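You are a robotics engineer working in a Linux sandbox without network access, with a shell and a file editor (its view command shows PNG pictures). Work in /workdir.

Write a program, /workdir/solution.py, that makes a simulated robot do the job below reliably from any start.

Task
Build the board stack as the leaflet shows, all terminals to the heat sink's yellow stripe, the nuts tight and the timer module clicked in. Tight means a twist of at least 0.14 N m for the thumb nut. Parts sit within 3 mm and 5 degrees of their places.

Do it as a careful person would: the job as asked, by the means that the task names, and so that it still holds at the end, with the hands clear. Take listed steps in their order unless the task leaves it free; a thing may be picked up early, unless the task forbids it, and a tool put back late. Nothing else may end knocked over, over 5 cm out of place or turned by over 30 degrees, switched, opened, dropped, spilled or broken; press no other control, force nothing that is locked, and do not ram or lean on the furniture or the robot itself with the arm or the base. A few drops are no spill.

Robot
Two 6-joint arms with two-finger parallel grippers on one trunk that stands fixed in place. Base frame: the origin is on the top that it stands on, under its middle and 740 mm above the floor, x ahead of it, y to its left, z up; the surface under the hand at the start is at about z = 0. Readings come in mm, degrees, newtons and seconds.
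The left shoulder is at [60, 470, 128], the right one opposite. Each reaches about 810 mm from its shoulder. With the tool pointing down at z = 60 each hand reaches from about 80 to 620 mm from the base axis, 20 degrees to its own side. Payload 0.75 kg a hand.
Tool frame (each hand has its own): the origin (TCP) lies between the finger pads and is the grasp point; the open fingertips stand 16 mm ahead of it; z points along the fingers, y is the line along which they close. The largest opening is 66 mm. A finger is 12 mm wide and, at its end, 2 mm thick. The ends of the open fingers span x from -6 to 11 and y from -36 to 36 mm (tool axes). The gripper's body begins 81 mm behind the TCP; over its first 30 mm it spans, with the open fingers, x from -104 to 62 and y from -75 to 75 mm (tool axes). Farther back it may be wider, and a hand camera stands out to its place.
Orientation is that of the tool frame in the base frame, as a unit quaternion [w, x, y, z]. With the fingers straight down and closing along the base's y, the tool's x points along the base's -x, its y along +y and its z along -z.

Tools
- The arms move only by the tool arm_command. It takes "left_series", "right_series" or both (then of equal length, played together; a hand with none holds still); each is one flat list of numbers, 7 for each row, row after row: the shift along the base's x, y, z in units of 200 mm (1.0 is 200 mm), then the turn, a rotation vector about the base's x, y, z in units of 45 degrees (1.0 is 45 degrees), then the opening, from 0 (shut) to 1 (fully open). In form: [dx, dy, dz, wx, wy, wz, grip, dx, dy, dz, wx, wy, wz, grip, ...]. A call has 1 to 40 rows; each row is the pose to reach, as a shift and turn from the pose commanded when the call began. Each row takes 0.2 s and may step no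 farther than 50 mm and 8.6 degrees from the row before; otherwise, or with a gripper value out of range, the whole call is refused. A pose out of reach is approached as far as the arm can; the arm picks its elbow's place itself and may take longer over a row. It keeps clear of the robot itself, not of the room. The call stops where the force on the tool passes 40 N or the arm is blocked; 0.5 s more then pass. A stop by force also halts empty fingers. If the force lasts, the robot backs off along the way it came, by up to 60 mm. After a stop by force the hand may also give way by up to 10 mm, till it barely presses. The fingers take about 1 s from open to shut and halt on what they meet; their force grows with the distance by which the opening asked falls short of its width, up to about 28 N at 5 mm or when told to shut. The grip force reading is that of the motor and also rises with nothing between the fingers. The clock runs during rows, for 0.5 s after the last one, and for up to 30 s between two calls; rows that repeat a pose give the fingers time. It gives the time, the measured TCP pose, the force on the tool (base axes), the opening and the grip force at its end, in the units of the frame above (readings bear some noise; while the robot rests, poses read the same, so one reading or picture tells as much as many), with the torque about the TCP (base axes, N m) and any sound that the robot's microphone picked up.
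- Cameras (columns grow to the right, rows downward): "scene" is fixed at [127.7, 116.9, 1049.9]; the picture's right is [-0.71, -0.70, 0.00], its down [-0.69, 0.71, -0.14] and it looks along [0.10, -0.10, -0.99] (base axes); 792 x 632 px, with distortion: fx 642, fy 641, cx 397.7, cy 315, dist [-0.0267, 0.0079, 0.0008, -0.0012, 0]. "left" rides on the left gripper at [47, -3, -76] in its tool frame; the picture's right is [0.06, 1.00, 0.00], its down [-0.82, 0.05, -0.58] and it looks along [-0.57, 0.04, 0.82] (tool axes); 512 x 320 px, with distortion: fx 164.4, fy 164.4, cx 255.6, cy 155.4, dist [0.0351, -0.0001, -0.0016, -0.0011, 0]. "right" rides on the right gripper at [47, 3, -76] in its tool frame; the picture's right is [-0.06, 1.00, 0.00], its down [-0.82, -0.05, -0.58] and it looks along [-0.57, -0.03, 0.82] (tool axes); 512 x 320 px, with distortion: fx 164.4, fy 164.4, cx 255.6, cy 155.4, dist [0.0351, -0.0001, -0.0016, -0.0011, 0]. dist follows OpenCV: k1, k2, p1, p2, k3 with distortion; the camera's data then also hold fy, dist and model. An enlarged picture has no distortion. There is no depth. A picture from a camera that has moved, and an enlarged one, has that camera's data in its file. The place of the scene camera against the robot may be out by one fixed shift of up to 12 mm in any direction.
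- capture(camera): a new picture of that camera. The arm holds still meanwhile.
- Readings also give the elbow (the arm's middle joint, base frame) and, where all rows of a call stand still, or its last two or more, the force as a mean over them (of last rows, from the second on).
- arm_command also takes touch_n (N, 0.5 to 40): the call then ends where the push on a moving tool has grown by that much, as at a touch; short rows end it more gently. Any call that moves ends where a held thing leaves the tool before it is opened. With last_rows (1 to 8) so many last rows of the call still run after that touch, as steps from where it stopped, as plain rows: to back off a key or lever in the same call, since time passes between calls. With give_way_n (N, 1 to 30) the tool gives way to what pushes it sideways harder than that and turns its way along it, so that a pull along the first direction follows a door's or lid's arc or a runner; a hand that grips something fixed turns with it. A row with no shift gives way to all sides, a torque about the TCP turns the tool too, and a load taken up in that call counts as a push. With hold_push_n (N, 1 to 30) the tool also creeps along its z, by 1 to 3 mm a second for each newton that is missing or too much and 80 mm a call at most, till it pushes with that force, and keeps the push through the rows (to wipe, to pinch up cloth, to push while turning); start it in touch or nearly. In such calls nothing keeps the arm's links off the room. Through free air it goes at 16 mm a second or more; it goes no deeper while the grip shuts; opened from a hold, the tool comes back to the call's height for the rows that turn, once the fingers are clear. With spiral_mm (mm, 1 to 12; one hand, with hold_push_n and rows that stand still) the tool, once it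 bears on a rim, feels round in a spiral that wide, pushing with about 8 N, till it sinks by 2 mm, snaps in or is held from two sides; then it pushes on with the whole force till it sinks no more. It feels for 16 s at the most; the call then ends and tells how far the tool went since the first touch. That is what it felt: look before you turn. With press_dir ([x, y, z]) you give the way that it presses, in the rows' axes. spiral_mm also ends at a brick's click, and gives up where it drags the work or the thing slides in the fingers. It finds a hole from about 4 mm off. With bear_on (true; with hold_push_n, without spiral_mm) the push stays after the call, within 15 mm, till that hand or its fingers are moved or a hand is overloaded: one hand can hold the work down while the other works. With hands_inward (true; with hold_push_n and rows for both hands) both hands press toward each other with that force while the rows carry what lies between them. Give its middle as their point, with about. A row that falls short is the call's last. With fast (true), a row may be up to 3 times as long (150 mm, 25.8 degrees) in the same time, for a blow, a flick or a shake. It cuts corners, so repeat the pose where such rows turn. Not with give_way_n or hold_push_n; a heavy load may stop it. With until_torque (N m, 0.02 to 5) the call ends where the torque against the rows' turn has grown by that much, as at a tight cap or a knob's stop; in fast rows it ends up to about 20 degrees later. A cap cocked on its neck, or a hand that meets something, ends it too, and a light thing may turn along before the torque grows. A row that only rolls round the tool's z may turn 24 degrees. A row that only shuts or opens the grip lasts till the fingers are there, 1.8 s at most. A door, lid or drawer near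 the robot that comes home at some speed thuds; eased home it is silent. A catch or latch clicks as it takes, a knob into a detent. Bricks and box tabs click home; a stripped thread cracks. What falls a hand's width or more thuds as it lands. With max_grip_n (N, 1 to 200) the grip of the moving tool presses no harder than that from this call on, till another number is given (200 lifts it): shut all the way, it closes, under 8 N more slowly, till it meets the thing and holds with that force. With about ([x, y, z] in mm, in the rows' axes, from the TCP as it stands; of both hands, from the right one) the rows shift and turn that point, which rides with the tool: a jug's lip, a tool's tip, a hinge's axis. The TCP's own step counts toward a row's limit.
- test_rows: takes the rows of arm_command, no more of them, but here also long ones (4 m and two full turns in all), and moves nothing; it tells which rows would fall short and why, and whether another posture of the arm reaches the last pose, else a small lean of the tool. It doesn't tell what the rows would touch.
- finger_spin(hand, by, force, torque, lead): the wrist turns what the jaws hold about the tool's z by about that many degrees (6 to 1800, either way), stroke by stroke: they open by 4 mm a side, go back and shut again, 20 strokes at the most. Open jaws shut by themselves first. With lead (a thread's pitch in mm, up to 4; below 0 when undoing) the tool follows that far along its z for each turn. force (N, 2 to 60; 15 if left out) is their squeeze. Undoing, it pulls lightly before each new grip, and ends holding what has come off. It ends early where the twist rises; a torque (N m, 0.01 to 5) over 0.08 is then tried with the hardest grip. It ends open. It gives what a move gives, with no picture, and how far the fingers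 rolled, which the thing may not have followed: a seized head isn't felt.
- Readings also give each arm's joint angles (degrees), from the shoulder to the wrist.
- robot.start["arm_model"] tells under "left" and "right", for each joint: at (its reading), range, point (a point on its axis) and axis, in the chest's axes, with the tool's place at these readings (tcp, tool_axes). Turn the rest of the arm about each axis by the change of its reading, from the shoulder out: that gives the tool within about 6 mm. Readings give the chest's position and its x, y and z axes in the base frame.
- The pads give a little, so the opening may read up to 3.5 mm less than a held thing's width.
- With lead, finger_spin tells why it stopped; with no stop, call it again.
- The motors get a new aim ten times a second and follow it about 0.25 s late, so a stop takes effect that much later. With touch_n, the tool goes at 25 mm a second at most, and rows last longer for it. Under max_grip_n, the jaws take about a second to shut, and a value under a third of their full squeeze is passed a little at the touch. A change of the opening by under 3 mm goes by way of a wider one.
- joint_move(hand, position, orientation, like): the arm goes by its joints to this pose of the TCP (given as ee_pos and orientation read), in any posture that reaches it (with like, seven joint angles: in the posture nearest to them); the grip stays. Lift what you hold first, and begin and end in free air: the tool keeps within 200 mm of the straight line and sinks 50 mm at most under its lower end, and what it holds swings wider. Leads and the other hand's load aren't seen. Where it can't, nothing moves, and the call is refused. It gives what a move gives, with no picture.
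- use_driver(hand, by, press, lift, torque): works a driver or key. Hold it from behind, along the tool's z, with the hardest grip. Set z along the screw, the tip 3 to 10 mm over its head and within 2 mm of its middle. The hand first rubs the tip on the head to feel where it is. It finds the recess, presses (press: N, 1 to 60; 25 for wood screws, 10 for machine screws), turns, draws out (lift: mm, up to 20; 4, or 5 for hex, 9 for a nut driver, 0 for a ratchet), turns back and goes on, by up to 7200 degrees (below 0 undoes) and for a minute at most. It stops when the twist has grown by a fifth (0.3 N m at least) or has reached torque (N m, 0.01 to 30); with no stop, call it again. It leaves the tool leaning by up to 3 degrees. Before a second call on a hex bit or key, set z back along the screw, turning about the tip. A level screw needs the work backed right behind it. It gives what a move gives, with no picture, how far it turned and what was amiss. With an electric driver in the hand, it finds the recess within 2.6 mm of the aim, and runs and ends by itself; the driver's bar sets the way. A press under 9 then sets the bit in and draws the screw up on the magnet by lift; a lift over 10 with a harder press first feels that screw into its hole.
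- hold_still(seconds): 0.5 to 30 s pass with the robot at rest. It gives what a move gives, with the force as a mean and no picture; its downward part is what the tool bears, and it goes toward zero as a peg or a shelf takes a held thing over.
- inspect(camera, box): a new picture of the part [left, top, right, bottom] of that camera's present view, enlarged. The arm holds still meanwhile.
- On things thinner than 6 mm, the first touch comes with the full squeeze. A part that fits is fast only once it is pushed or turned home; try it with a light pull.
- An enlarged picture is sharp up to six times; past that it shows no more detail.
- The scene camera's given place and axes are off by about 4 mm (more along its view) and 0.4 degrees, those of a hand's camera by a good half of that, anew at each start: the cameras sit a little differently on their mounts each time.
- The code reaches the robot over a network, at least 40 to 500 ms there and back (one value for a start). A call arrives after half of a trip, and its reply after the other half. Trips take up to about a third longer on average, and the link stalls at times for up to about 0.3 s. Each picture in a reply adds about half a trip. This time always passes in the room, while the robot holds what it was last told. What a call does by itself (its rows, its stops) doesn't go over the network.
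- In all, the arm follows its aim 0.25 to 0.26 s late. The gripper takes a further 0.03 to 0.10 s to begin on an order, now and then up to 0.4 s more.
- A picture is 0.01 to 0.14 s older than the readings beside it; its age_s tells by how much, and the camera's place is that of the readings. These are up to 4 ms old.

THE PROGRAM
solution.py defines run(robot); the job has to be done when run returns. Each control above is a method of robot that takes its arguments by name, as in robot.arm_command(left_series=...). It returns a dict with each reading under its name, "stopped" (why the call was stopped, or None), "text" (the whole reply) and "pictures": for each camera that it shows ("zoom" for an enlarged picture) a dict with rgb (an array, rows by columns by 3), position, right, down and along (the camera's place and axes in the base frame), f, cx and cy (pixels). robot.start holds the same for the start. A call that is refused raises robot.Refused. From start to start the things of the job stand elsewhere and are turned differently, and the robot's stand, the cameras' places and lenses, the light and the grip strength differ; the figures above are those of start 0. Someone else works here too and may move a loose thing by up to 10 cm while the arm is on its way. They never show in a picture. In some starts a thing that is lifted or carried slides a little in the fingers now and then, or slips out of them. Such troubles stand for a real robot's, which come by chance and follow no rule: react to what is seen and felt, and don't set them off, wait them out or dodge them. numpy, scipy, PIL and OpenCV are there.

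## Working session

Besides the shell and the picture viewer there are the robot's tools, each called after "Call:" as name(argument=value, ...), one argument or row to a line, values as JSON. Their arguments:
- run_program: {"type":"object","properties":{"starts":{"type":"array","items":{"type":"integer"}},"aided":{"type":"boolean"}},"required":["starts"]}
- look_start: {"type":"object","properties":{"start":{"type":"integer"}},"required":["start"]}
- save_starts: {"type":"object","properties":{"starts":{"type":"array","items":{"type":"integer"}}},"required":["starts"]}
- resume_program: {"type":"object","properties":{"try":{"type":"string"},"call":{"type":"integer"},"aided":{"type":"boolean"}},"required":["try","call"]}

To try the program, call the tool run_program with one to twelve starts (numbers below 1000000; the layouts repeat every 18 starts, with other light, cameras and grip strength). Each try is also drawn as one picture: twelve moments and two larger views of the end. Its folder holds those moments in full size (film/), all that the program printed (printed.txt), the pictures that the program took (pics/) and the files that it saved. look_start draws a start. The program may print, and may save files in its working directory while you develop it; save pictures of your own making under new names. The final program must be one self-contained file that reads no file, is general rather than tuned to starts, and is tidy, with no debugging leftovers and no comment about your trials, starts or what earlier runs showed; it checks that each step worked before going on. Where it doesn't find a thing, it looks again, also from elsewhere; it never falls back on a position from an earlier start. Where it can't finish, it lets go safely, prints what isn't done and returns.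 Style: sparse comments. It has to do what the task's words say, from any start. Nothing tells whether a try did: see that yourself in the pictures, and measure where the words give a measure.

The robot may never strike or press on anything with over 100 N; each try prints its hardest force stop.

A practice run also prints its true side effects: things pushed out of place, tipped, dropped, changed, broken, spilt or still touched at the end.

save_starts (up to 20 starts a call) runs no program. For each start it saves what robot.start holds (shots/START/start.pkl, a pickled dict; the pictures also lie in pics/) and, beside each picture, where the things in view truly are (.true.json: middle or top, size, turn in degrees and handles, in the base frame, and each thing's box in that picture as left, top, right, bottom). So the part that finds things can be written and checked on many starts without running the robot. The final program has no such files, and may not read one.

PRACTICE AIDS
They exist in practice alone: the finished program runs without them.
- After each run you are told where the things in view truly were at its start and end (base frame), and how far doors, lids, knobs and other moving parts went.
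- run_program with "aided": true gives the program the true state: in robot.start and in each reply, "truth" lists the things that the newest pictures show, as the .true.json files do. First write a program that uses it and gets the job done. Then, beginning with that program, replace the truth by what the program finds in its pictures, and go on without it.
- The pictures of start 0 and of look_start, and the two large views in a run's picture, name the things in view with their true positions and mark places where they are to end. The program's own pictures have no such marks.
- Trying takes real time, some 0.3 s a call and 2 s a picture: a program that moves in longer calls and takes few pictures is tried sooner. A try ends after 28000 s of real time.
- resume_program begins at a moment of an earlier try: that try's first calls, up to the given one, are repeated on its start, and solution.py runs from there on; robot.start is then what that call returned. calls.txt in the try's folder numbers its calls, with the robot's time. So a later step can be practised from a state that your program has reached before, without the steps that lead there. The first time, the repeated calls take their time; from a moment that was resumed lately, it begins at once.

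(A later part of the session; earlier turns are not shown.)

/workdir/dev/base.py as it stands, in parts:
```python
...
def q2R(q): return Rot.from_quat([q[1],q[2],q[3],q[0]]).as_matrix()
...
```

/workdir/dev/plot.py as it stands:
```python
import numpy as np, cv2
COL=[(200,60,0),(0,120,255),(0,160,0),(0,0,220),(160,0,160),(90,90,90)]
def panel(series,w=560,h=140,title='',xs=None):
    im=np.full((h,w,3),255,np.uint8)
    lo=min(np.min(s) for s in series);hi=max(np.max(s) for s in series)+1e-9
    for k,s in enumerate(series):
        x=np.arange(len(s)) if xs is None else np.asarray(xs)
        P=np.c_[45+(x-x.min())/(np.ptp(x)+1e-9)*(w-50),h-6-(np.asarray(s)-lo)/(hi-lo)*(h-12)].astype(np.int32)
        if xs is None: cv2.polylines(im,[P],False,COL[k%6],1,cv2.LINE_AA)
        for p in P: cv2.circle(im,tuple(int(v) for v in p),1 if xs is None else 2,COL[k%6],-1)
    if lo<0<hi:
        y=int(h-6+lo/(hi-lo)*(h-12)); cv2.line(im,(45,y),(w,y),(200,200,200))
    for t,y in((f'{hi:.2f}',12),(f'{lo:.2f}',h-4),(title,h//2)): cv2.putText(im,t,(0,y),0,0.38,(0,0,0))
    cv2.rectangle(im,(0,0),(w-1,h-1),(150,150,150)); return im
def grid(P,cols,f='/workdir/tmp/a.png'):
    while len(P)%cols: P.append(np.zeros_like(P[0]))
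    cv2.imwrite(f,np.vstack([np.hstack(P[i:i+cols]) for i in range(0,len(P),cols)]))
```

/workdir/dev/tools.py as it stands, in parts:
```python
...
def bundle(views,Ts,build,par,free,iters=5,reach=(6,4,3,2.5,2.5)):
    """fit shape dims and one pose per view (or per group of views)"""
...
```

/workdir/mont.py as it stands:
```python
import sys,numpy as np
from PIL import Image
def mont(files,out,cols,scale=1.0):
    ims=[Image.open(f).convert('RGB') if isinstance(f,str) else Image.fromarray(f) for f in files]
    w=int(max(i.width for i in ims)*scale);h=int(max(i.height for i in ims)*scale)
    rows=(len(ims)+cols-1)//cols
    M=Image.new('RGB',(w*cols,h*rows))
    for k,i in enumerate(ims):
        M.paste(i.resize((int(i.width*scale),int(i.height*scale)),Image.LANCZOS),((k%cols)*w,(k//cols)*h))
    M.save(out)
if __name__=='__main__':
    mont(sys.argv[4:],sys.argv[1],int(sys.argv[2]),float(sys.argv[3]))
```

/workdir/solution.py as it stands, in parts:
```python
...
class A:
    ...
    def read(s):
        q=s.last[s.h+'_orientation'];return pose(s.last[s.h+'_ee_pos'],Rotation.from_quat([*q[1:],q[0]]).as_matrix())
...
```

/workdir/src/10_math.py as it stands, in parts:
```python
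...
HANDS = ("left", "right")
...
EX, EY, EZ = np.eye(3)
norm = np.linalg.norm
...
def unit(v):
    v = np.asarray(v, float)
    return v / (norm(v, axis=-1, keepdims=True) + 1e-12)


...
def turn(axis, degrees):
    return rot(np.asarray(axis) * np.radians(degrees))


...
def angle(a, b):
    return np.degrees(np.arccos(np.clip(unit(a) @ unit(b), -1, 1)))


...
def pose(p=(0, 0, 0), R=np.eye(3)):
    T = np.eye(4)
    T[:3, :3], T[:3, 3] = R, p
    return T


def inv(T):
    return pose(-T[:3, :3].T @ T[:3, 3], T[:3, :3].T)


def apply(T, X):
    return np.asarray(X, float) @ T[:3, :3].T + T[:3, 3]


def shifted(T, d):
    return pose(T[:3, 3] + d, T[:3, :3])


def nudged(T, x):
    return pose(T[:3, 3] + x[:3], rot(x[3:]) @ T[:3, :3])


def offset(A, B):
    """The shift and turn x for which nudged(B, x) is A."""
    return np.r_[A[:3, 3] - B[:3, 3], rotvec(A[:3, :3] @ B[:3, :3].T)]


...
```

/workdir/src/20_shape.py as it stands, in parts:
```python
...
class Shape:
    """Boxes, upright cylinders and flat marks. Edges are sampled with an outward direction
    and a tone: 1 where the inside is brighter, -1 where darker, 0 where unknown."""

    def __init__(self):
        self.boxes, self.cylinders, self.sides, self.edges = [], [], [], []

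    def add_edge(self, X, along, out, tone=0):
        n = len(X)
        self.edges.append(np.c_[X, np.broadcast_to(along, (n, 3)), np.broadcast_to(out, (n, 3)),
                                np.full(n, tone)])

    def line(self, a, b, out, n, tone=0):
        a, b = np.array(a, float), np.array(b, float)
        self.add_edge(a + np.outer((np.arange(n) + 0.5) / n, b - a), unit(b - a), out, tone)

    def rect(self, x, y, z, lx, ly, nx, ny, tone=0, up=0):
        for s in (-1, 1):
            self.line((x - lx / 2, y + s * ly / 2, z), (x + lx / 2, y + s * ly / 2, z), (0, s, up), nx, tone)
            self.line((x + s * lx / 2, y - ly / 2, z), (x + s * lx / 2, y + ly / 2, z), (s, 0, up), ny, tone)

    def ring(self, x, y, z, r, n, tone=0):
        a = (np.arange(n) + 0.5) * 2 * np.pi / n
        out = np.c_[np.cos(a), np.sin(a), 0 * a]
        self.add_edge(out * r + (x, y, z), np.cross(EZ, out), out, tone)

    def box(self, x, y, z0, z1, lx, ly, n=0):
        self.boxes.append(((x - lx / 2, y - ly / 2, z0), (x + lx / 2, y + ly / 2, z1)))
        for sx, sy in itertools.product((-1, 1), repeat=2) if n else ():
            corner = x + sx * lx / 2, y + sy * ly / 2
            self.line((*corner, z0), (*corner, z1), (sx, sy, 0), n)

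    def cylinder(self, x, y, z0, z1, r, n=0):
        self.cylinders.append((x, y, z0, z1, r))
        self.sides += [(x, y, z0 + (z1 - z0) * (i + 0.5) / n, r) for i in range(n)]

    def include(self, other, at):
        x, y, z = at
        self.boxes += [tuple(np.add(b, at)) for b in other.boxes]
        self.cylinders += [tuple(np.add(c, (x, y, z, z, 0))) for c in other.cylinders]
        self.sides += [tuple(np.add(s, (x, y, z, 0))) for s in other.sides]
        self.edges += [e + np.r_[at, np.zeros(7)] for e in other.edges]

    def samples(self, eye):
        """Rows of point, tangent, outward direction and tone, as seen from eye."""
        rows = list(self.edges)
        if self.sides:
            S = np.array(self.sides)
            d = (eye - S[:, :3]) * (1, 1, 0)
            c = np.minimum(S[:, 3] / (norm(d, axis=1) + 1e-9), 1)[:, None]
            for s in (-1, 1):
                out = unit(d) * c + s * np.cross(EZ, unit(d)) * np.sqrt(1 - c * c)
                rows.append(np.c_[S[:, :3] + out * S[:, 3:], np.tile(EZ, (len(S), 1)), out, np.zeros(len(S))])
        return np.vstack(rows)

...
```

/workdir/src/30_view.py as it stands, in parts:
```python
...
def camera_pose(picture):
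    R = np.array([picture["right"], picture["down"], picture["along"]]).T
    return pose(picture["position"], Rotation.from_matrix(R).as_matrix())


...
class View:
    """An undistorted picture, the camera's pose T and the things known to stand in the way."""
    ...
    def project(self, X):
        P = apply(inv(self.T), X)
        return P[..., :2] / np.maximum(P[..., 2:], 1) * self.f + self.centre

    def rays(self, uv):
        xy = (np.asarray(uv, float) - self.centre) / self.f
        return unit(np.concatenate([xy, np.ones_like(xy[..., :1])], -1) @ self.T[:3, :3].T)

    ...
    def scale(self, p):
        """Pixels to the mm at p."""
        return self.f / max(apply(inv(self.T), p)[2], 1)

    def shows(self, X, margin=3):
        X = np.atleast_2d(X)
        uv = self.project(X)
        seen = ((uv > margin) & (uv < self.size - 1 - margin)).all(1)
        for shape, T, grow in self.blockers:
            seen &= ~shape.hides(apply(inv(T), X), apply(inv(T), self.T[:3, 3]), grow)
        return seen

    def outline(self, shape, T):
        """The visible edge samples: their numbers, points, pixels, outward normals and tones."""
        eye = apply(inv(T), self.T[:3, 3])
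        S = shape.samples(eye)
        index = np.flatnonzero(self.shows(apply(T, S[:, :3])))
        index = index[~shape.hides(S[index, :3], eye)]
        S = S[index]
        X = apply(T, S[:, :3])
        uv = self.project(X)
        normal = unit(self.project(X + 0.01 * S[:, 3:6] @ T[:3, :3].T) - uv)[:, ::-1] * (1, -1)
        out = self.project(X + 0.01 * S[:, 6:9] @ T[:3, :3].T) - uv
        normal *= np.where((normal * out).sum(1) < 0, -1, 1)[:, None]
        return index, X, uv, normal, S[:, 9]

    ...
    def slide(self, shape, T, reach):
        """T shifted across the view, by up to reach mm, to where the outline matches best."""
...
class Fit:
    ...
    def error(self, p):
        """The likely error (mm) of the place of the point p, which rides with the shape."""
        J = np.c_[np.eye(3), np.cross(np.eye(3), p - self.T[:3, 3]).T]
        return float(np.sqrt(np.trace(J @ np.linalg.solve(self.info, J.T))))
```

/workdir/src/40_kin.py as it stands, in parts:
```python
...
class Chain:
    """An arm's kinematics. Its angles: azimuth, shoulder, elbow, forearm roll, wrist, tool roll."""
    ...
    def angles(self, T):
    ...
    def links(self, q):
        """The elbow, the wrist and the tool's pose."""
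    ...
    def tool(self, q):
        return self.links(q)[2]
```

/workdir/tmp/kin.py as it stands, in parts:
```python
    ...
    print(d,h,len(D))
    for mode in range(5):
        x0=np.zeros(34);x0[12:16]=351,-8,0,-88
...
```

View /workdir/tmp/a.png

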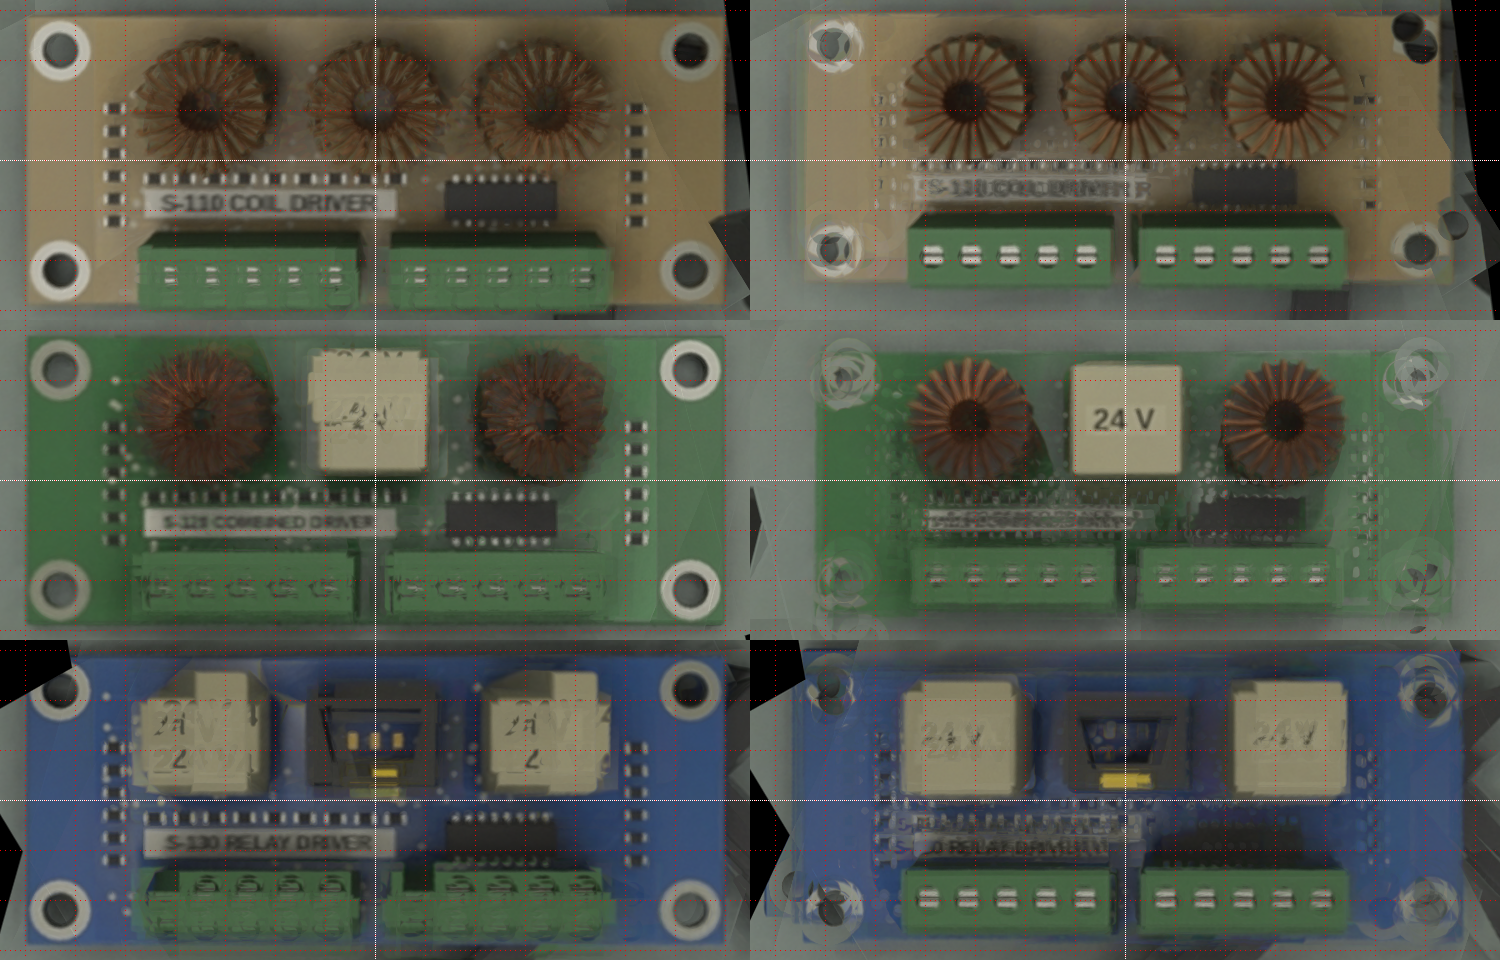

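```bash
cd /workdir; cat > tmp/bd2.py <<'E'
import sys; sys.path.insert(0,'/workdir/dev')
from tools import *
L=pickle.load(open('/workdir/runs/006_start2/log.pkl','rb'));th=L[0][1]['truth']
def vs(*tags): return [View(e[3]['pictures']['zoom'],camera_pose(e[3]['pictures']['zoom'])) for e in L if e[0]=='pic' and e[2] in tags]
def build(p):
    s=Shape(); s.box(0,0,0,2,140,58); s.rect(0,0,2,140,58,24,12)
    s.rect(p['lx'],p['ly'],2,p['ll'],p['lw'],10,2,1)
    s.box(p['cx'],p['cy'],2,p['cz'],p['cl'],p['cw']);s.rect(p['cx'],p['cy'],p['cz'],p['cl'],p['cw'],5,2,-1)
    s.box(0,p['sy'],2,p['sz'],p['sl'],p['sw']);s.rect(0,p['sy'],p['sz'],p['sl'],p['sw'],8,8)
    s.rect(0,p['my'],p['sz'],p['ml'],p['mw'],6,2,1)
    for a in(-1,1):
        s.box(a*p['tx'],p['ty'],2,p['tz'],p['tl'],p['tw']); s.rect(a*p['tx'],p['ty'],p['tz'],p['tl'],p['tw'],8,3)
        s.box(a*p['rx'],p['ry'],2,p['rz'],p['rl'],p['rl']); s.rect(a*p['rx'],p['ry'],p['rz'],p['rl'],p['rl'],5,5,1)
        for b in(-1,1):
            s.ring(a*63,b*22,2,6.05,12,1); s.ring(a*63,b*22,2,3.45,10,-1)
    return s
par=dict(tx=23.5,ty=-21,tz=13,tl=41,tw=12,lx=-21,ly=-8.5,ll=50,lw=5.6,cx=25,cy=-8,cz=5,cl=22,cw=7,rx=32,ry=12,rz=18,rl=22,sy=12,sz=10,sl=24,sw=19,my=4,ml=10,mw=2.6)
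TS,tags=pickle.load(open('/workdir/tmp/bd.pkl','rb'));V=vs('blue');TS=TS[14:];sh=build(par)
TS=[Fit([v],sh,T,[15]*6,2).T for v,T in zip(V,TS)]
par,TS=bundle(V,TS,build,par,list(par),reach=(3,2.5));sh=build(par)
for v in vs('socket'):
    f=max((Fit([v],sh,T,[9]*3+[3]*3,2,start=v.slide(sh,T,12)) for T in TS[:7]),key=lambda f:f.share);print(f.share);V.append(v);TS.append(f.T)
par,TS=bundle(V,TS,build,par,list(par),reach=(5,3,2.5))
out=[]
for v,T in zip(V[-3:],TS[-3:]):
    g=np.stack([*np.meshgrid(np.arange(-16,16,.0625),np.arange(22,2,-.0625)),np.full((320,512),par['sz'])],-1)
    im=cv2.remap(v.rgb,*v.project(apply(T,g)).astype(np.float32).transpose(2,0,1),2);im[::32,::8]=255;im[::8,::32]=255;out.append(im)
def sp(p):
    s=Shape();s.cylinder(0,0,-12,12,6,12)
    for z in(-1,1): s.ring(0,0,z*12,6,24);s.ring(0,0,z*12,p['rc'],16,-1)
    return s
V=vs('spacer','lying');TS=[];p=dict(rc=4.25);sh=sp(p)
for i,v in enumerate(V):
    t=th[5 if i<4 else 8]
    F=[Fit([v],sh,T,[9]*3+[3]*3,2,start=v.slide(sh,T,12)) for T in[pose(t['centre'],turn(EZ,t['yaw']+a)@turn(EX,t['tilt'])) for a in(0,90)]]
    f=max(F,key=lambda f:f.share);TS.append(f.T);print(round(f.share,2),f.T[:3,3],f.T[:3,2],round(f.error(f.T[:3,3]),2))
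p,TS=bundle(V,TS,sp,p,['rc'])
# finger outline in the tool frame
G=[e for e in L if e[0]=='pic' and e[2]=='grip']
for e,ax in((G[1],0),(G[3],1),(G[0],0)):
    v=View(e[3]['pictures']['zoom'],camera_pose(e[3]['pictures']['zoom']));q=e[4]['right_orientation'];T=pose(e[4]['right_ee_pos'],Rotation.from_quat([*q[1:],q[0]]).as_matrix())
    k=.25 if e is not G[0] else 1/1.2
    a,z=np.meshgrid((np.arange(320)-160)*k,30-np.arange(512)*k,indexing='ij');g=np.zeros((320,512,3));g[...,ax]=a;g[...,2]=z
    if ax==0 and k==.25: g[...,1]=18
    im=cv2.remap(v.rgb,*v.project(apply(T,g)).astype(np.float32).transpose(2,0,1),2);n=40 if k==.25 else 24;im[160%n::n,::4]=255;im[::4,::n]=255;out.append(im)
VT,TS,info,par=pickle.load(open('/workdir/tmp/hs.pkl','rb'));L5=pickle.load(open('/workdir/runs/005_start2/log.pkl','rb'));S=[]
for T,inf in zip(TS,info):
    if inf[0]!='005_start2':continue
    p=L5[inf[1]][2]['pictures']['zoom'];v=View(p,camera_pose(p));eye=apply(inv(T),v.T[:3,3])
    for c in itertools.product((-63,63),(-22,22)):
        d=eye-[*c,95]
        if v.shows(apply(T,[[*c,105],[*c,20]])).all(): S.append((v.scale(apply(T,[*c,95]))*(norm(d[:2])/norm(d))**3,v,T,c,d))
S.sort(key=lambda s:-s[0]);ims=[]
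for _,v,T,c,d in S[:9]:
    a,z=np.meshgrid((np.arange(106)-53)/5,15+np.arange(512)/5,indexing='ij');g=np.r_[c,0]+a[...,None]*unit(np.cross(d,EZ))+z[...,None]*EZ
    im=cv2.remap(v.rgb,*v.project(apply(T,g)).astype(np.float32).transpose(2,0,1),2);im[::4,25::50]=255;ims.append(im);print(round(angle(d,EZ)),end=' ')
out+=[np.vstack(ims[i:i+3]) for i in(0,3,6)]
mont(out,'/workdir/tmp/a.png',3)
E
python3 tmp/bd2.py
```

```text
median px 0.248 tx=23.50(0.06), ty=-20.27(0.07), tz=13.53(0.17), tl=41.21(0.12), tw=12.56(0.09), lx=-21.03(0.11), ly=-8.56(0.06), ll=50.40(0.20), lw=5.81(0.10), cx=25.05(0.13), cy=-7.75(0.09), cz=3.15(0.32), cl=22.09(0.25), cw=7.49(0.17), rx=32.03(0.05), ry=11.76(0.07), rz=17.60(0.16), rl=21.90(0.07), sy=11.98(0.06), sz=8.86(0.15), sl=25.07(0.11), sw=19.15(0.10), my=4.07(0.07), ml=10.59(0.19), mw=3.27(0.11)
0.656
0.625
0.6124031007751938
median px 0.254 tx=23.52(0.05), ty=-20.29(0.07), tz=13.65(0.10), tl=41.16(0.09), tw=12.55(0.09), lx=-21.07(0.08), ly=-8.54(0.05), ll=50.33(0.15), lw=5.69(0.06), cx=25.04(0.09), cy=-7.70(0.06), cz=2.90(0.17), cl=22.16(0.14), cw=7.50(0.10), rx=32.06(0.04), ry=11.82(0.06), rz=17.56(0.14), rl=21.85(0.05), sy=12.03(0.05), sz=8.81(0.10), sl=25.06(0.06), sw=19.04(0.06), my=4.03(0.05), ml=10.31(0.10), mw=2.95(0.06)
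0.76 [ 260.94 -229.6    10.77] [-0.02  0.    1.  ] 0.65
0.77 [ 260.88 -234.03   12.82] [ 0.01 -0.    1.  ] 0.65
0.71 [ 260.74 -231.77   13.74] [-0.04  0.01  1.  ] 0.58
0.78 [ 260.32 -229.37   14.68] [-0.04 -0.01  1.  ] 0.6
0.62 [ 458.24 -380.21    7.31] [-0.17 -0.99  0.03] 0.54
0.77 [ 453.77 -384.18    8.42] [-0.19 -0.98  0.06] 0.61
0.64 [ 458.87 -373.16   10.18] [-0.15 -0.99  0.01] 0.41
0.68 [ 455.5  -384.74    9.37] [-0.16 -0.99 -0.06] 0.43
median px 0.259 rc=4.04(0.02)
67 66 65 60 68 61 56 57 60 
```

View /workdir/tmp/a.png

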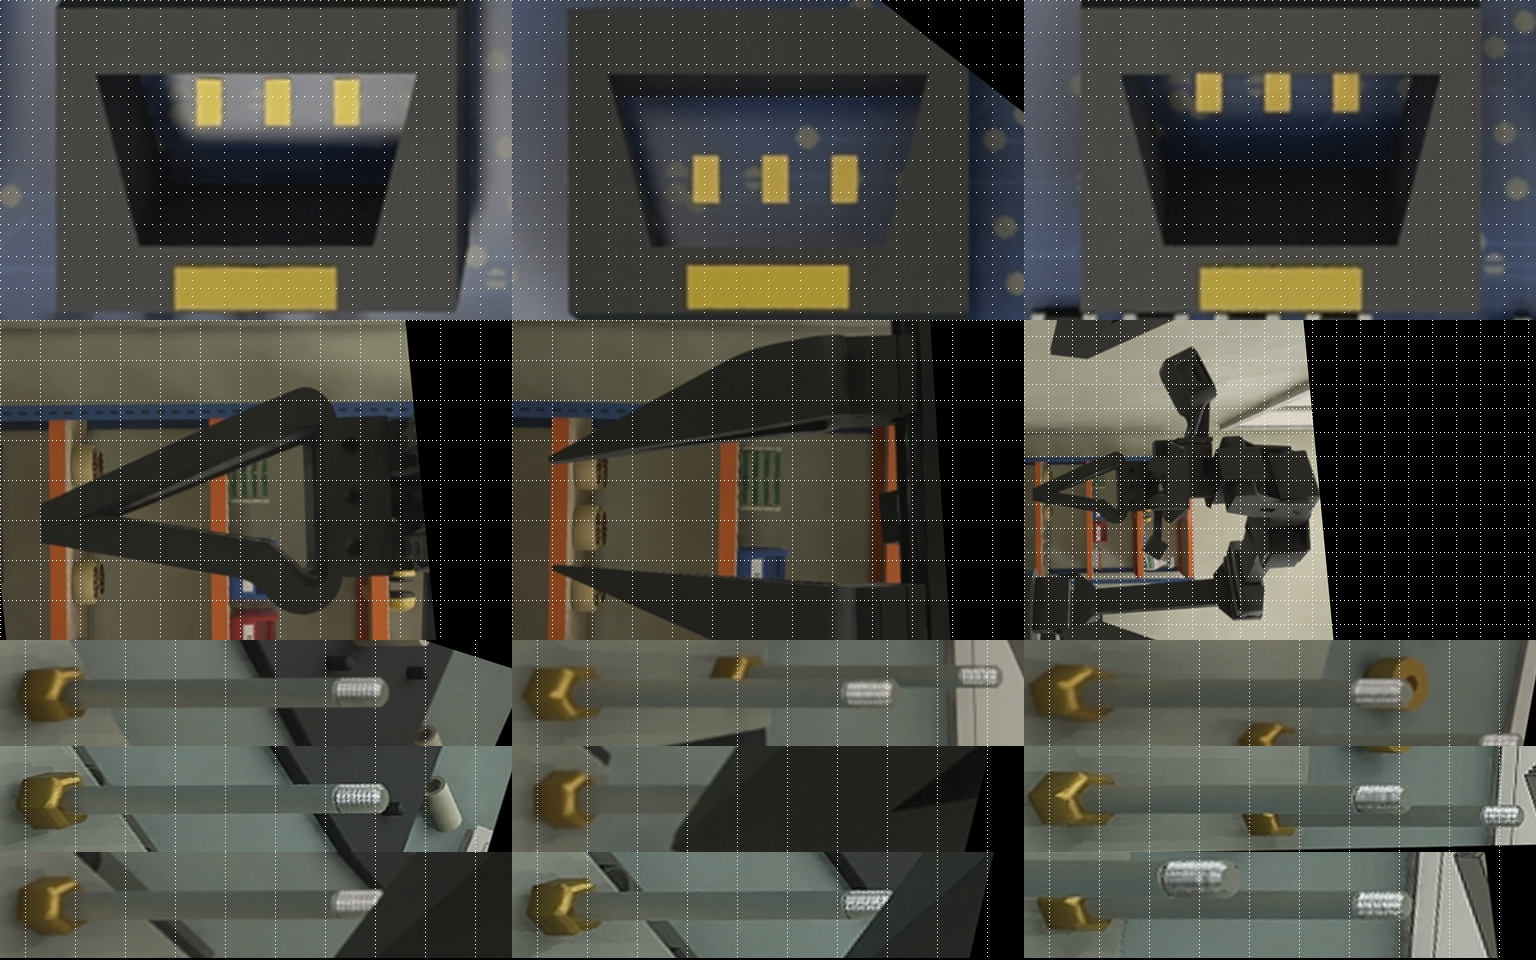

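```bash
cd /workdir; python3 - <<'E'
import re
s=open('src/20_shape.py').read()
s=s.replace('''and a tone: 1 where the inside is brighter, -1 where darker, 0 where unknown."""''','''and a tone: 1 where the inside is brighter, -1 where darker, 0 where unknown. An edge
    with a facing counts only when it is seen from that side."""''')
s=s.replace('''    def add_edge(self, X, along, out, tone=0):
        n = len(X)
        self.edges.append(np.c_[X, np.broadcast_to(along, (n, 3)), np.broadcast_to(out, (n, 3)),
                                np.full(n, tone)])

    def line(self, a, b, out, n, tone=0):
        a, b = np.array(a, float), np.array(b, float)
        self.add_edge(a + np.outer((np.arange(n) + 0.5) / n, b - a), unit(b - a), out, tone)

    def rect(self, x, y, z, lx, ly, nx, ny, tone=0, up=0):
        for s in (-1, 1):
            self.line((x - lx / 2, y + s * ly / 2, z), (x + lx / 2, y + s * ly / 2, z), (0, s, up), nx, tone)
            self.line((x + s * lx / 2, y - ly / 2, z), (x + s * lx / 2, y + ly / 2, z), (s, 0, up), ny, tone)
''','''    def add_edge(self, X, along, out, tone=0, facing=0):
        self.edges.append(np.c_[X, 0 * X + along, 0 * X + out, np.full(len(X), tone), 0 * X + facing])

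    def line(self, a, b, out, n, tone=0, facing=0):
        a, b = np.array(a, float), np.array(b, float)
        self.add_edge(a + np.outer((np.arange(n) + 0.5) / n, b - a), unit(b - a), out, tone, facing)

    def rect(self, x, y, z, lx, ly, nx, ny, tone=0, far_only=False):
        centre, u, v = np.array([x, y, z]), EX * lx / 2, EY * ly / 2
        for side, span, n in ((v, u, nx), (-v, u, nx), (u, v, ny), (-u, v, ny)):
            self.line(centre + side - span, centre + side + span, unit(side), n, tone, -side * far_only)
''')
s=s.replace("np.r_[at, np.zeros(7)]","np.r_[at, np.zeros(10)]").replace("out, np.zeros(len(S))])","out, np.zeros((len(S), 4))])").replace("outward direction and tone, as seen","outward direction, tone and facing, as seen")
open('src/20_shape.py','w').write(s)
s=open('src/30_view.py').read()
s=s.replace("        index = np.flatnonzero(self.shows(apply(T, S[:, :3])))\n","        facing = ((eye - S[:, :3]) * S[:, 10:]).sum(1) >= 0\n        index = np.flatnonzero(facing & self.shows(apply(T, S[:, :3])))\n")
open('src/30_view.py','w').write(s)
E
cat > tmp/fg.py <<'E'
import sys; sys.path.insert(0,'/workdir/dev')
from tools import *
from base import q2R
# heat sink again, with the plate's two outlines
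VT,TS,info,par=pickle.load(open('/workdir/tmp/hs.pkl','rb'));LL={d:pickle.load(open(f'/workdir/runs/{d}/log.pkl','rb')) for d in('005_start2','005_start20','004_start2')}
def build(p):
    s=Shape()
    s.box(0,0,p['z0'],p['zp'],p['pl'],p['pw']); s.rect(0,0,p['zp'],p['pl'],p['pw'],24,14,-1,True); s.rect(0,0,p['z0'],p['pl'],p['pw'],24,14,-1)
    s.box(0,0,p['zp'],p['zt'],p['l'],p['w']); s.rect(0,0,p['zt'],p['l'],p['w'],24,12,1)
    s.rect(0,p['sy'],p['zt'],p['sl'],p['sw'],16,3)
    for a in(-1,1):
        for b in(-1,1):
            x,y=a*p['px'],b*p['py']
            s.cylinder(x,y,p['zt'],p['zt']+7,5.5)
            s.cylinder(x,y,p['zt']+7,91,p['r'],12)
    return s
par.update(z0=-2,zp=2)
V=[View(p,camera_pose(p)) for p in(LL[i[0]][i[1]][2]['pictures']['zoom'] for i in info)]
par,TS=bundle(V,TS,build,par,['z0','zp','pl','pw','l','w','sy','sl','sw','py','r'],iters=8,reach=(4,3,2.5))
pickle.dump((VT,TS,info,par),open('/workdir/tmp/hs2.pkl','wb'))
L=LL['004_start2'];e=[(i,e) for i,e in enumerate(L) if e[0]=='inspect'][2];r=L[e[0]-1][2];p=e[1][2]['pictures']['zoom']
T=pose(r['left_ee_pos'],q2R(r['left_orientation']));M=inv(T)@camera_pose(p);print(r['left_finger_gap'],M[:3,3])
for m in(M,M@pose([3,-1.4,-1.7])):
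    v=View(p,m);d=v.rays([[125,127],[127,218],[327,138],[318,228]]);print(m[:3,3]+d*(16-m[2,3])/d[:,2:])
E
python3 tmp/fg.py; sed -i 's/hs.pkl/hs2.pkl/; s/for mode in range(5)/for mode in (0,)/; /print(.  grav/d' tmp/kin.py; python3 tmp/kin.py
```

```text
median px 0.207 z0=-1.15(0.11), zp=1.51(0.07), pl=199.72(0.09), pw=109.88(0.06), l=155.63(0.05), w=73.42(0.03), sy=-33.28(0.02), sl=99.59(0.06), sw=6.50(0.02), py=21.95(0.01), r=2.82(0.01)
20.1 [ 47.26  -3.36 -75.48]
[[  7.03 -13.97  16.  ]
 [ -3.09 -13.94  16.  ]
 [  7.03   5.97  16.  ]
 [ -3.11   6.03  16.  ]]
[[  9.07 -11.17  16.  ]
 [ -1.12 -11.14  16.  ]
 [  9.07   8.9   16.  ]
 [ -1.14   8.96  16.  ]]
005_start2 left 24
0 sd [0.16 0.41 1.09 0.1  0.11 0.06 0.08 0.1  0.31 0.15 0.21 0.15]
  off [ 0.   -0.34 -0.47  1.22 -0.11  0.27] mount [ 3.09 -0.95 -1.13  0.    0.13  0.07] H [356.8  -12.69   6.22 -90.16]
005_start2 right 24
0 sd [0.26 0.47 0.79 0.14 0.09 0.07 0.09 0.2  0.45 0.13 0.33 0.11]
  off [-0.   -0.84  0.18  1.6   1.85  1.21] mount [-0.72 -0.47 -3.21 -0.08 -0.11 -0.06] H [347.27  -8.47   5.87 -89.81]
005_start20 left 24
0 sd [0.27 0.43 1.14 0.1  0.1  0.07 0.08 0.13 0.39 0.14 0.27 0.13]
  off [-0.   -0.3  -0.51  1.23 -0.1   0.39] mount [-3.13  0.77 -3.31 -0.1  -0.03  0.  ] H [357.48 -11.75   5.78 -90.21]
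005_start20 right 24
0 sd [0.24 0.55 0.79 0.14 0.1  0.07 0.09 0.23 0.49 0.12 0.35 0.12]
  off [-0.   -0.81  0.15  1.56  1.84  1.17] mount [ 1.55  1.39 -0.89  0.02  0.04  0.02] H [347.92  -6.85   6.08 -89.84]
```

```bash
cd /workdir; cat > tmp/kin2.py <<'E'
import sys; sys.path.insert(0,'/workdir/dev')
from tools import *
from base import q2R
VT,TS,info,par=pickle.load(open('/workdir/tmp/hs2.pkl','rb'))
LL={d:pickle.load(open(f'/workdir/runs/{d}/log.pkl','rb')) for d in('005_start2','005_start20')}
W=np.array([1,1,1,172,172,172])
for h in HANDS:
    Y=[];F=[]
    for C,T,inf in zip(VT,TS,info):
        if inf[2]!=h: continue
        L=LL[inf[0]];st=L[0][2];K=Chain(st,h);rd=lambda r:pose(r[h+'_ee_pos'],q2R(r[h+'_orientation']))
        M=inv(rd(st))@camera_pose(st['pictures'][h]);E=C@inv(M);q=K.angles(E);H=pose([351,-8,3],turn(EZ,-90))
        Em=H@inv(T)@E;Y.append(offset(Em,E)*W);f={}
        J=np.array([offset(K.tool(q+1e-5*e),K.tool(q))/1e-5 for e in np.eye(6)])*np.pi/180
        el,wr,_=K.links(q);P=[K.shoulder,K.shoulder,el,wr,wr,wr]
        ms=[(1,(P[1]+el)/2,0.8),(2,(el+wr)/2,0.75),(4,wr+E[:3,2]*60,0.25),(5,apply(E,[-10,0,-100]),0.55)]
        g=[sum(m*9.81e-3*np.cross(c-P[j],-EZ)@unit(J[j,3:]) for k,c,m in ms if k>=j) for j in range(6)]
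        e=L[inf[1]-1];err=np.degrees(K.angles(pose(*e[3][h]))-q)
        pr=rd([x for x in L[:inf[1]-1] if x[0]=='arm_command'][-1][2]);s=np.sign(q-K.angles(nudged(E,0.15*offset(pr,E))))
        for j in range(6):
            f[f'*o{j}']=J[j];f[f'g{j}']=J[j]*g[j];f[f's{j}']=J[j]*s[j];f[f'e{j}']=J[j]*err[j];f[f'sg{j}']=J[j]*np.tanh(g[j]/.02);f[f'lin{j}']=J[j]*q[j];f[f'sin{j}']=J[j]*np.sin(q[j]);f[f'cos{j}']=J[j]*np.cos(q[j])
            x=np.eye(6)[j]*(1 if j<3 else np.pi/180)
            for d in LL: f[f'*m{j}{d[-2:]}']=offset(E@nudged(np.eye(4),x*1e-3),E)*1e3*(d==inf[0])
            f[('*' if j<3 else '')+f'b{j}']=offset(shifted(nudged(np.eye(4),x*1e-3)@shifted(E,-K.shoulder),K.shoulder),E)*1e3
        f['L1']=np.r_[unit(el-P[1]),0,0,0];f['L2']=np.r_[unit(wr-el),0,0,0]
        f['late']=offset(E,rd(e[2]))
        F.append(f)
    Y=np.ravel(Y);keys=[k for k in F[0] if k[0]=='*']
    def fit(ks):
        A=np.array([np.concatenate([f[k]*W for f in F]) for k in ks]).T;x=np.linalg.solve(A.T@A+1e-2*np.eye(len(ks)),A.T@Y);return x,(Y-A@x).reshape(-1,6)
    print(h,fit(keys)[1].std(0))
    for n in range(7):
        k=min((k for k in F[0] if k not in keys),key=lambda k:(fit(keys+[k])[1]**2).sum());keys.append(k);x,r=fit(keys);print(k,round(x[-1],2),r.std(0))
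    print(' '.join(f'{k}={v:.2f}' for k,v in zip(keys,x)))
E
python3 tmp/kin2.py
```

```text
left [0.4  0.71 1.07 0.35 0.3  0.18]
b3 -0.94 [0.4  0.63 0.42 0.27 0.39 0.12]
late -0.81 [0.24 0.31 0.39 0.28 0.38 0.17]
b4 0.3 [0.24 0.32 0.32 0.29 0.27 0.17]
g2 -0.23 [0.24 0.32 0.3  0.28 0.27 0.17]
L1 -0.58 [0.23 0.32 0.3  0.28 0.27 0.16]
sin2 -0.16 [0.23 0.32 0.29 0.26 0.27 0.16]
s2 0.02 [0.24 0.31 0.28 0.27 0.27 0.16]
*o0=0.35 *m0t2=1.42 *m020=1.11 *b0=-10.08 *o1=0.06 *m1t2=3.88 *m120=-3.92 *b1=1.03 *o2=0.32 *m2t2=-0.49 *m220=-3.70 *b2=-2.43 *o3=-0.79 *m3t2=-0.19 *m320=0.06 *o4=-0.16 *m4t2=-0.00 *m420=-0.09 *o5=-0.10 *m5t2=0.03 *m520=-0.13 b3=-0.68 late=-0.80 b4=0.30 g2=-0.14 L1=-0.74 sin2=-0.23 s2=0.02
right [0.4  0.88 0.8  0.41 0.29 0.21]
b4 0.6 [0.39 0.8  0.39 0.39 0.35 0.14]
late -0.77 [0.3  0.44 0.42 0.43 0.34 0.21]
b3 0.52 [0.29 0.44 0.41 0.39 0.23 0.2 ]
s0 0.02 [0.29 0.4  0.41 0.39 0.23 0.21]
cos2 0.13 [0.28 0.38 0.4  0.41 0.22 0.21]
s2 0.02 [0.28 0.37 0.38 0.42 0.22 0.21]
e4 0.04 [0.27 0.37 0.37 0.42 0.22 0.2 ]
*o0=-0.36 *m0t2=2.00 *m020=-0.41 *b0=-1.60 *o1=-0.29 *m1t2=-0.21 *m120=1.16 *b1=1.05 *o2=-0.12 *m2t2=-1.35 *m220=-0.24 *b2=-1.08 *o3=1.11 *m3t2=0.15 *m320=-0.03 *o4=1.82 *m4t2=-0.08 *m420=-0.04 *o5=0.66 *m5t2=0.39 *m520=0.27 b4=0.38 late=-0.78 b3=0.51 s0=0.03 cos2=0.18 s2=0.03 e4=0.04
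```

```bash
cd /workdir; cat > tmp/late.py <<'E'
import sys; sys.path.insert(0,'/workdir/dev')
from tools import *
from base import q2R
for d in('005_start2','005_start20'):
    L=pickle.load(open(f'/workdir/runs/{d}/log.pkl','rb'));st=L[0][2];h='left';rd=lambda r:pose(r[h+'_ee_pos'],q2R(r[h+'_orientation']));M=inv(rd(st))@camera_pose(st['pictures'][h]);K=Chain(st,h);n=0
    for i,e in enumerate(L):
        if e[0]=='inspect' and e[1]['camera']==h:
            p=e[2]['pictures']['zoom'];E=camera_pose(p)@inv(M);n+=1
            if n<7: print(offset(E,rd(L[i-1][2]))[:3],np.degrees(K.angles(E)-K.angles(rd(L[i-1][2]))),np.degrees(K.angles(pose(*L[i-1][3][h]))-K.angles(E)),p['age_s'])
    print(open(f'/workdir/runs/{d}/calls.txt').read().split('\n')[148:154])
    X=np.array([offset(rd(L[i+1][2]),rd(L[i][2]))[:3] for i in range(98,148,2)]);print('hold',X.std(0))
    k=[i for i,e in enumerate(L) if 'right_series' in e[1]][0];print(np.array([e[2]['left_ee_pos'] for e in L[k-1:k+12] if 't' in e[2]]).T)
    print(np.array([e[2]['right_ee_pos'] for e in L[0:140:12] if 't' in e[2]]).T)
E
python3 tmp/late.py
```

```text
[ 0.87 -0.9   0.53] [ 0.13  0.14 -0.24 -0.26 -0.02  0.19] [ 0.19 -1.76  0.39  0.5  -1.39  0.16] 0.12
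[0.56 0.02 0.36] [ 0.    0.07 -0.17  0.12  0.09  0.01] [ 0.13  0.06  0.56  0.2  -1.05 -0.28] 0.113
[-0.93 -0.17 -0.16] [-0.19 -0.12  0.14  0.14 -0.16 -0.21] [ 0.59 -0.74  0.69 -1.45 -1.03  1.58] 0.116
[-0.15  0.05  0.02] [-0.05 -0.03  0.08  0.12 -0.03 -0.05] [ 0.16  0.95 -0.05  0.27 -0.66 -0.15] 0.104
[0.05 0.08 0.34] [ 0.01 -0.07  0.04  0.02 -0.04 -0.01] [ 0.29 -0.85  0.41  0.32 -1.09 -0.61] 0.118
[-1.16 -0.08 -0.15] [-0.13 -0.1   0.15  0.07 -0.02 -0.06] [ 0.81 -1.25  0.72 -1.66 -1.23  1.57] 0.092
['149 183.5 s inspect', '150 186.5 s arm_command', '151 186.9 s inspect', '152 190.9 s arm_command', '153 191.2 s inspect', '154 195.1 s arm_command']
hold [0.52 0.69 0.58]
[[301.1 300.8 300.4 299.8 299.7 299.4 299.4]
 [297.2 298.9 299.4 299.5 299.6 299.7 299.8]
 [221.  221.4 221.4 221.4 221.3 221.3 221.5]]
[[ 400.   400.   400.   400.   400.   400.   400.   400.   400.   400.   400.1  400.1]
 [-281.9 -282.  -282.  -282.  -282.  -282.  -282.  -282.  -282.  -282.  -282.  -282. ]
 [ 221.2  221.6  221.5  221.4  221.3  221.3  221.2  221.2  221.2  221.1  221.1  221.1]]
[-0.2   1.17  0.07] [ 0.1  -0.14  0.18 -0.08  0.09  0.15] [-0.35 -1.4   0.37  0.49 -1.94 -0.14] 0.109
[-0.1  -0.18 -0.07] [ 0.01  0.01 -0.   -0.08 -0.02 -0.02] [-0.03  0.25  0.66  0.75 -1.18 -0.45] 0.116
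[1.01 0.31 0.12] [ 0.12  0.02 -0.05  0.03 -0.01 -0.04] [ 0.16 -1.36  1.72 -1.38 -1.64  1.19] 0.118
[ 0.04 -0.35 -0.18] [ 0.02  0.01  0.01 -0.03 -0.13  0.01] [ 0.03  0.65  0.66  0.24 -0.87 -0.29] 0.114
[-0.04 -0.54 -0.22] [-0.05  0.09 -0.07  0.06 -0.01 -0.08] [ 0.25 -1.14  0.61  0.61 -0.67 -0.5 ] 0.121
[ 0.53 -0.73 -0.2 ] [ 0.04  0.34 -0.63 -0.    0.16  0.25] [ 0.16  0.71 -1.34 -0.13  0.22  0.12] 0.089
['149 156.9 s inspect', '150 159.7 s arm_command', '151 159.8 s inspect', '152 163.6 s arm_command', '153 163.8 s inspect', '154 167.3 s arm_command']
hold [0.59 0.65 0.46]
[[300.8 300.9 300.8 300.7 300.7 300.7 300.6]
 [297.6 298.4 298.7 299.1 299.2 299.3 299.4]
 [223.5 223.3 223.4 223.4 223.5 223.7 223.8]]
[[ 339.   339.   339.1  339.1  339.1  339.1  339.1  339.1  339.1  339.1  339.1  339.1]
 [-245.5 -245.8 -245.9 -245.9 -245.9 -245.9 -245.9 -245.9 -245.9 -245.9 -245.9 -245.9]
 [ 272.3  272.3  272.3  272.3  272.3  272.3  272.3  272.3  272.3  272.3  272.3  272.3]]
```

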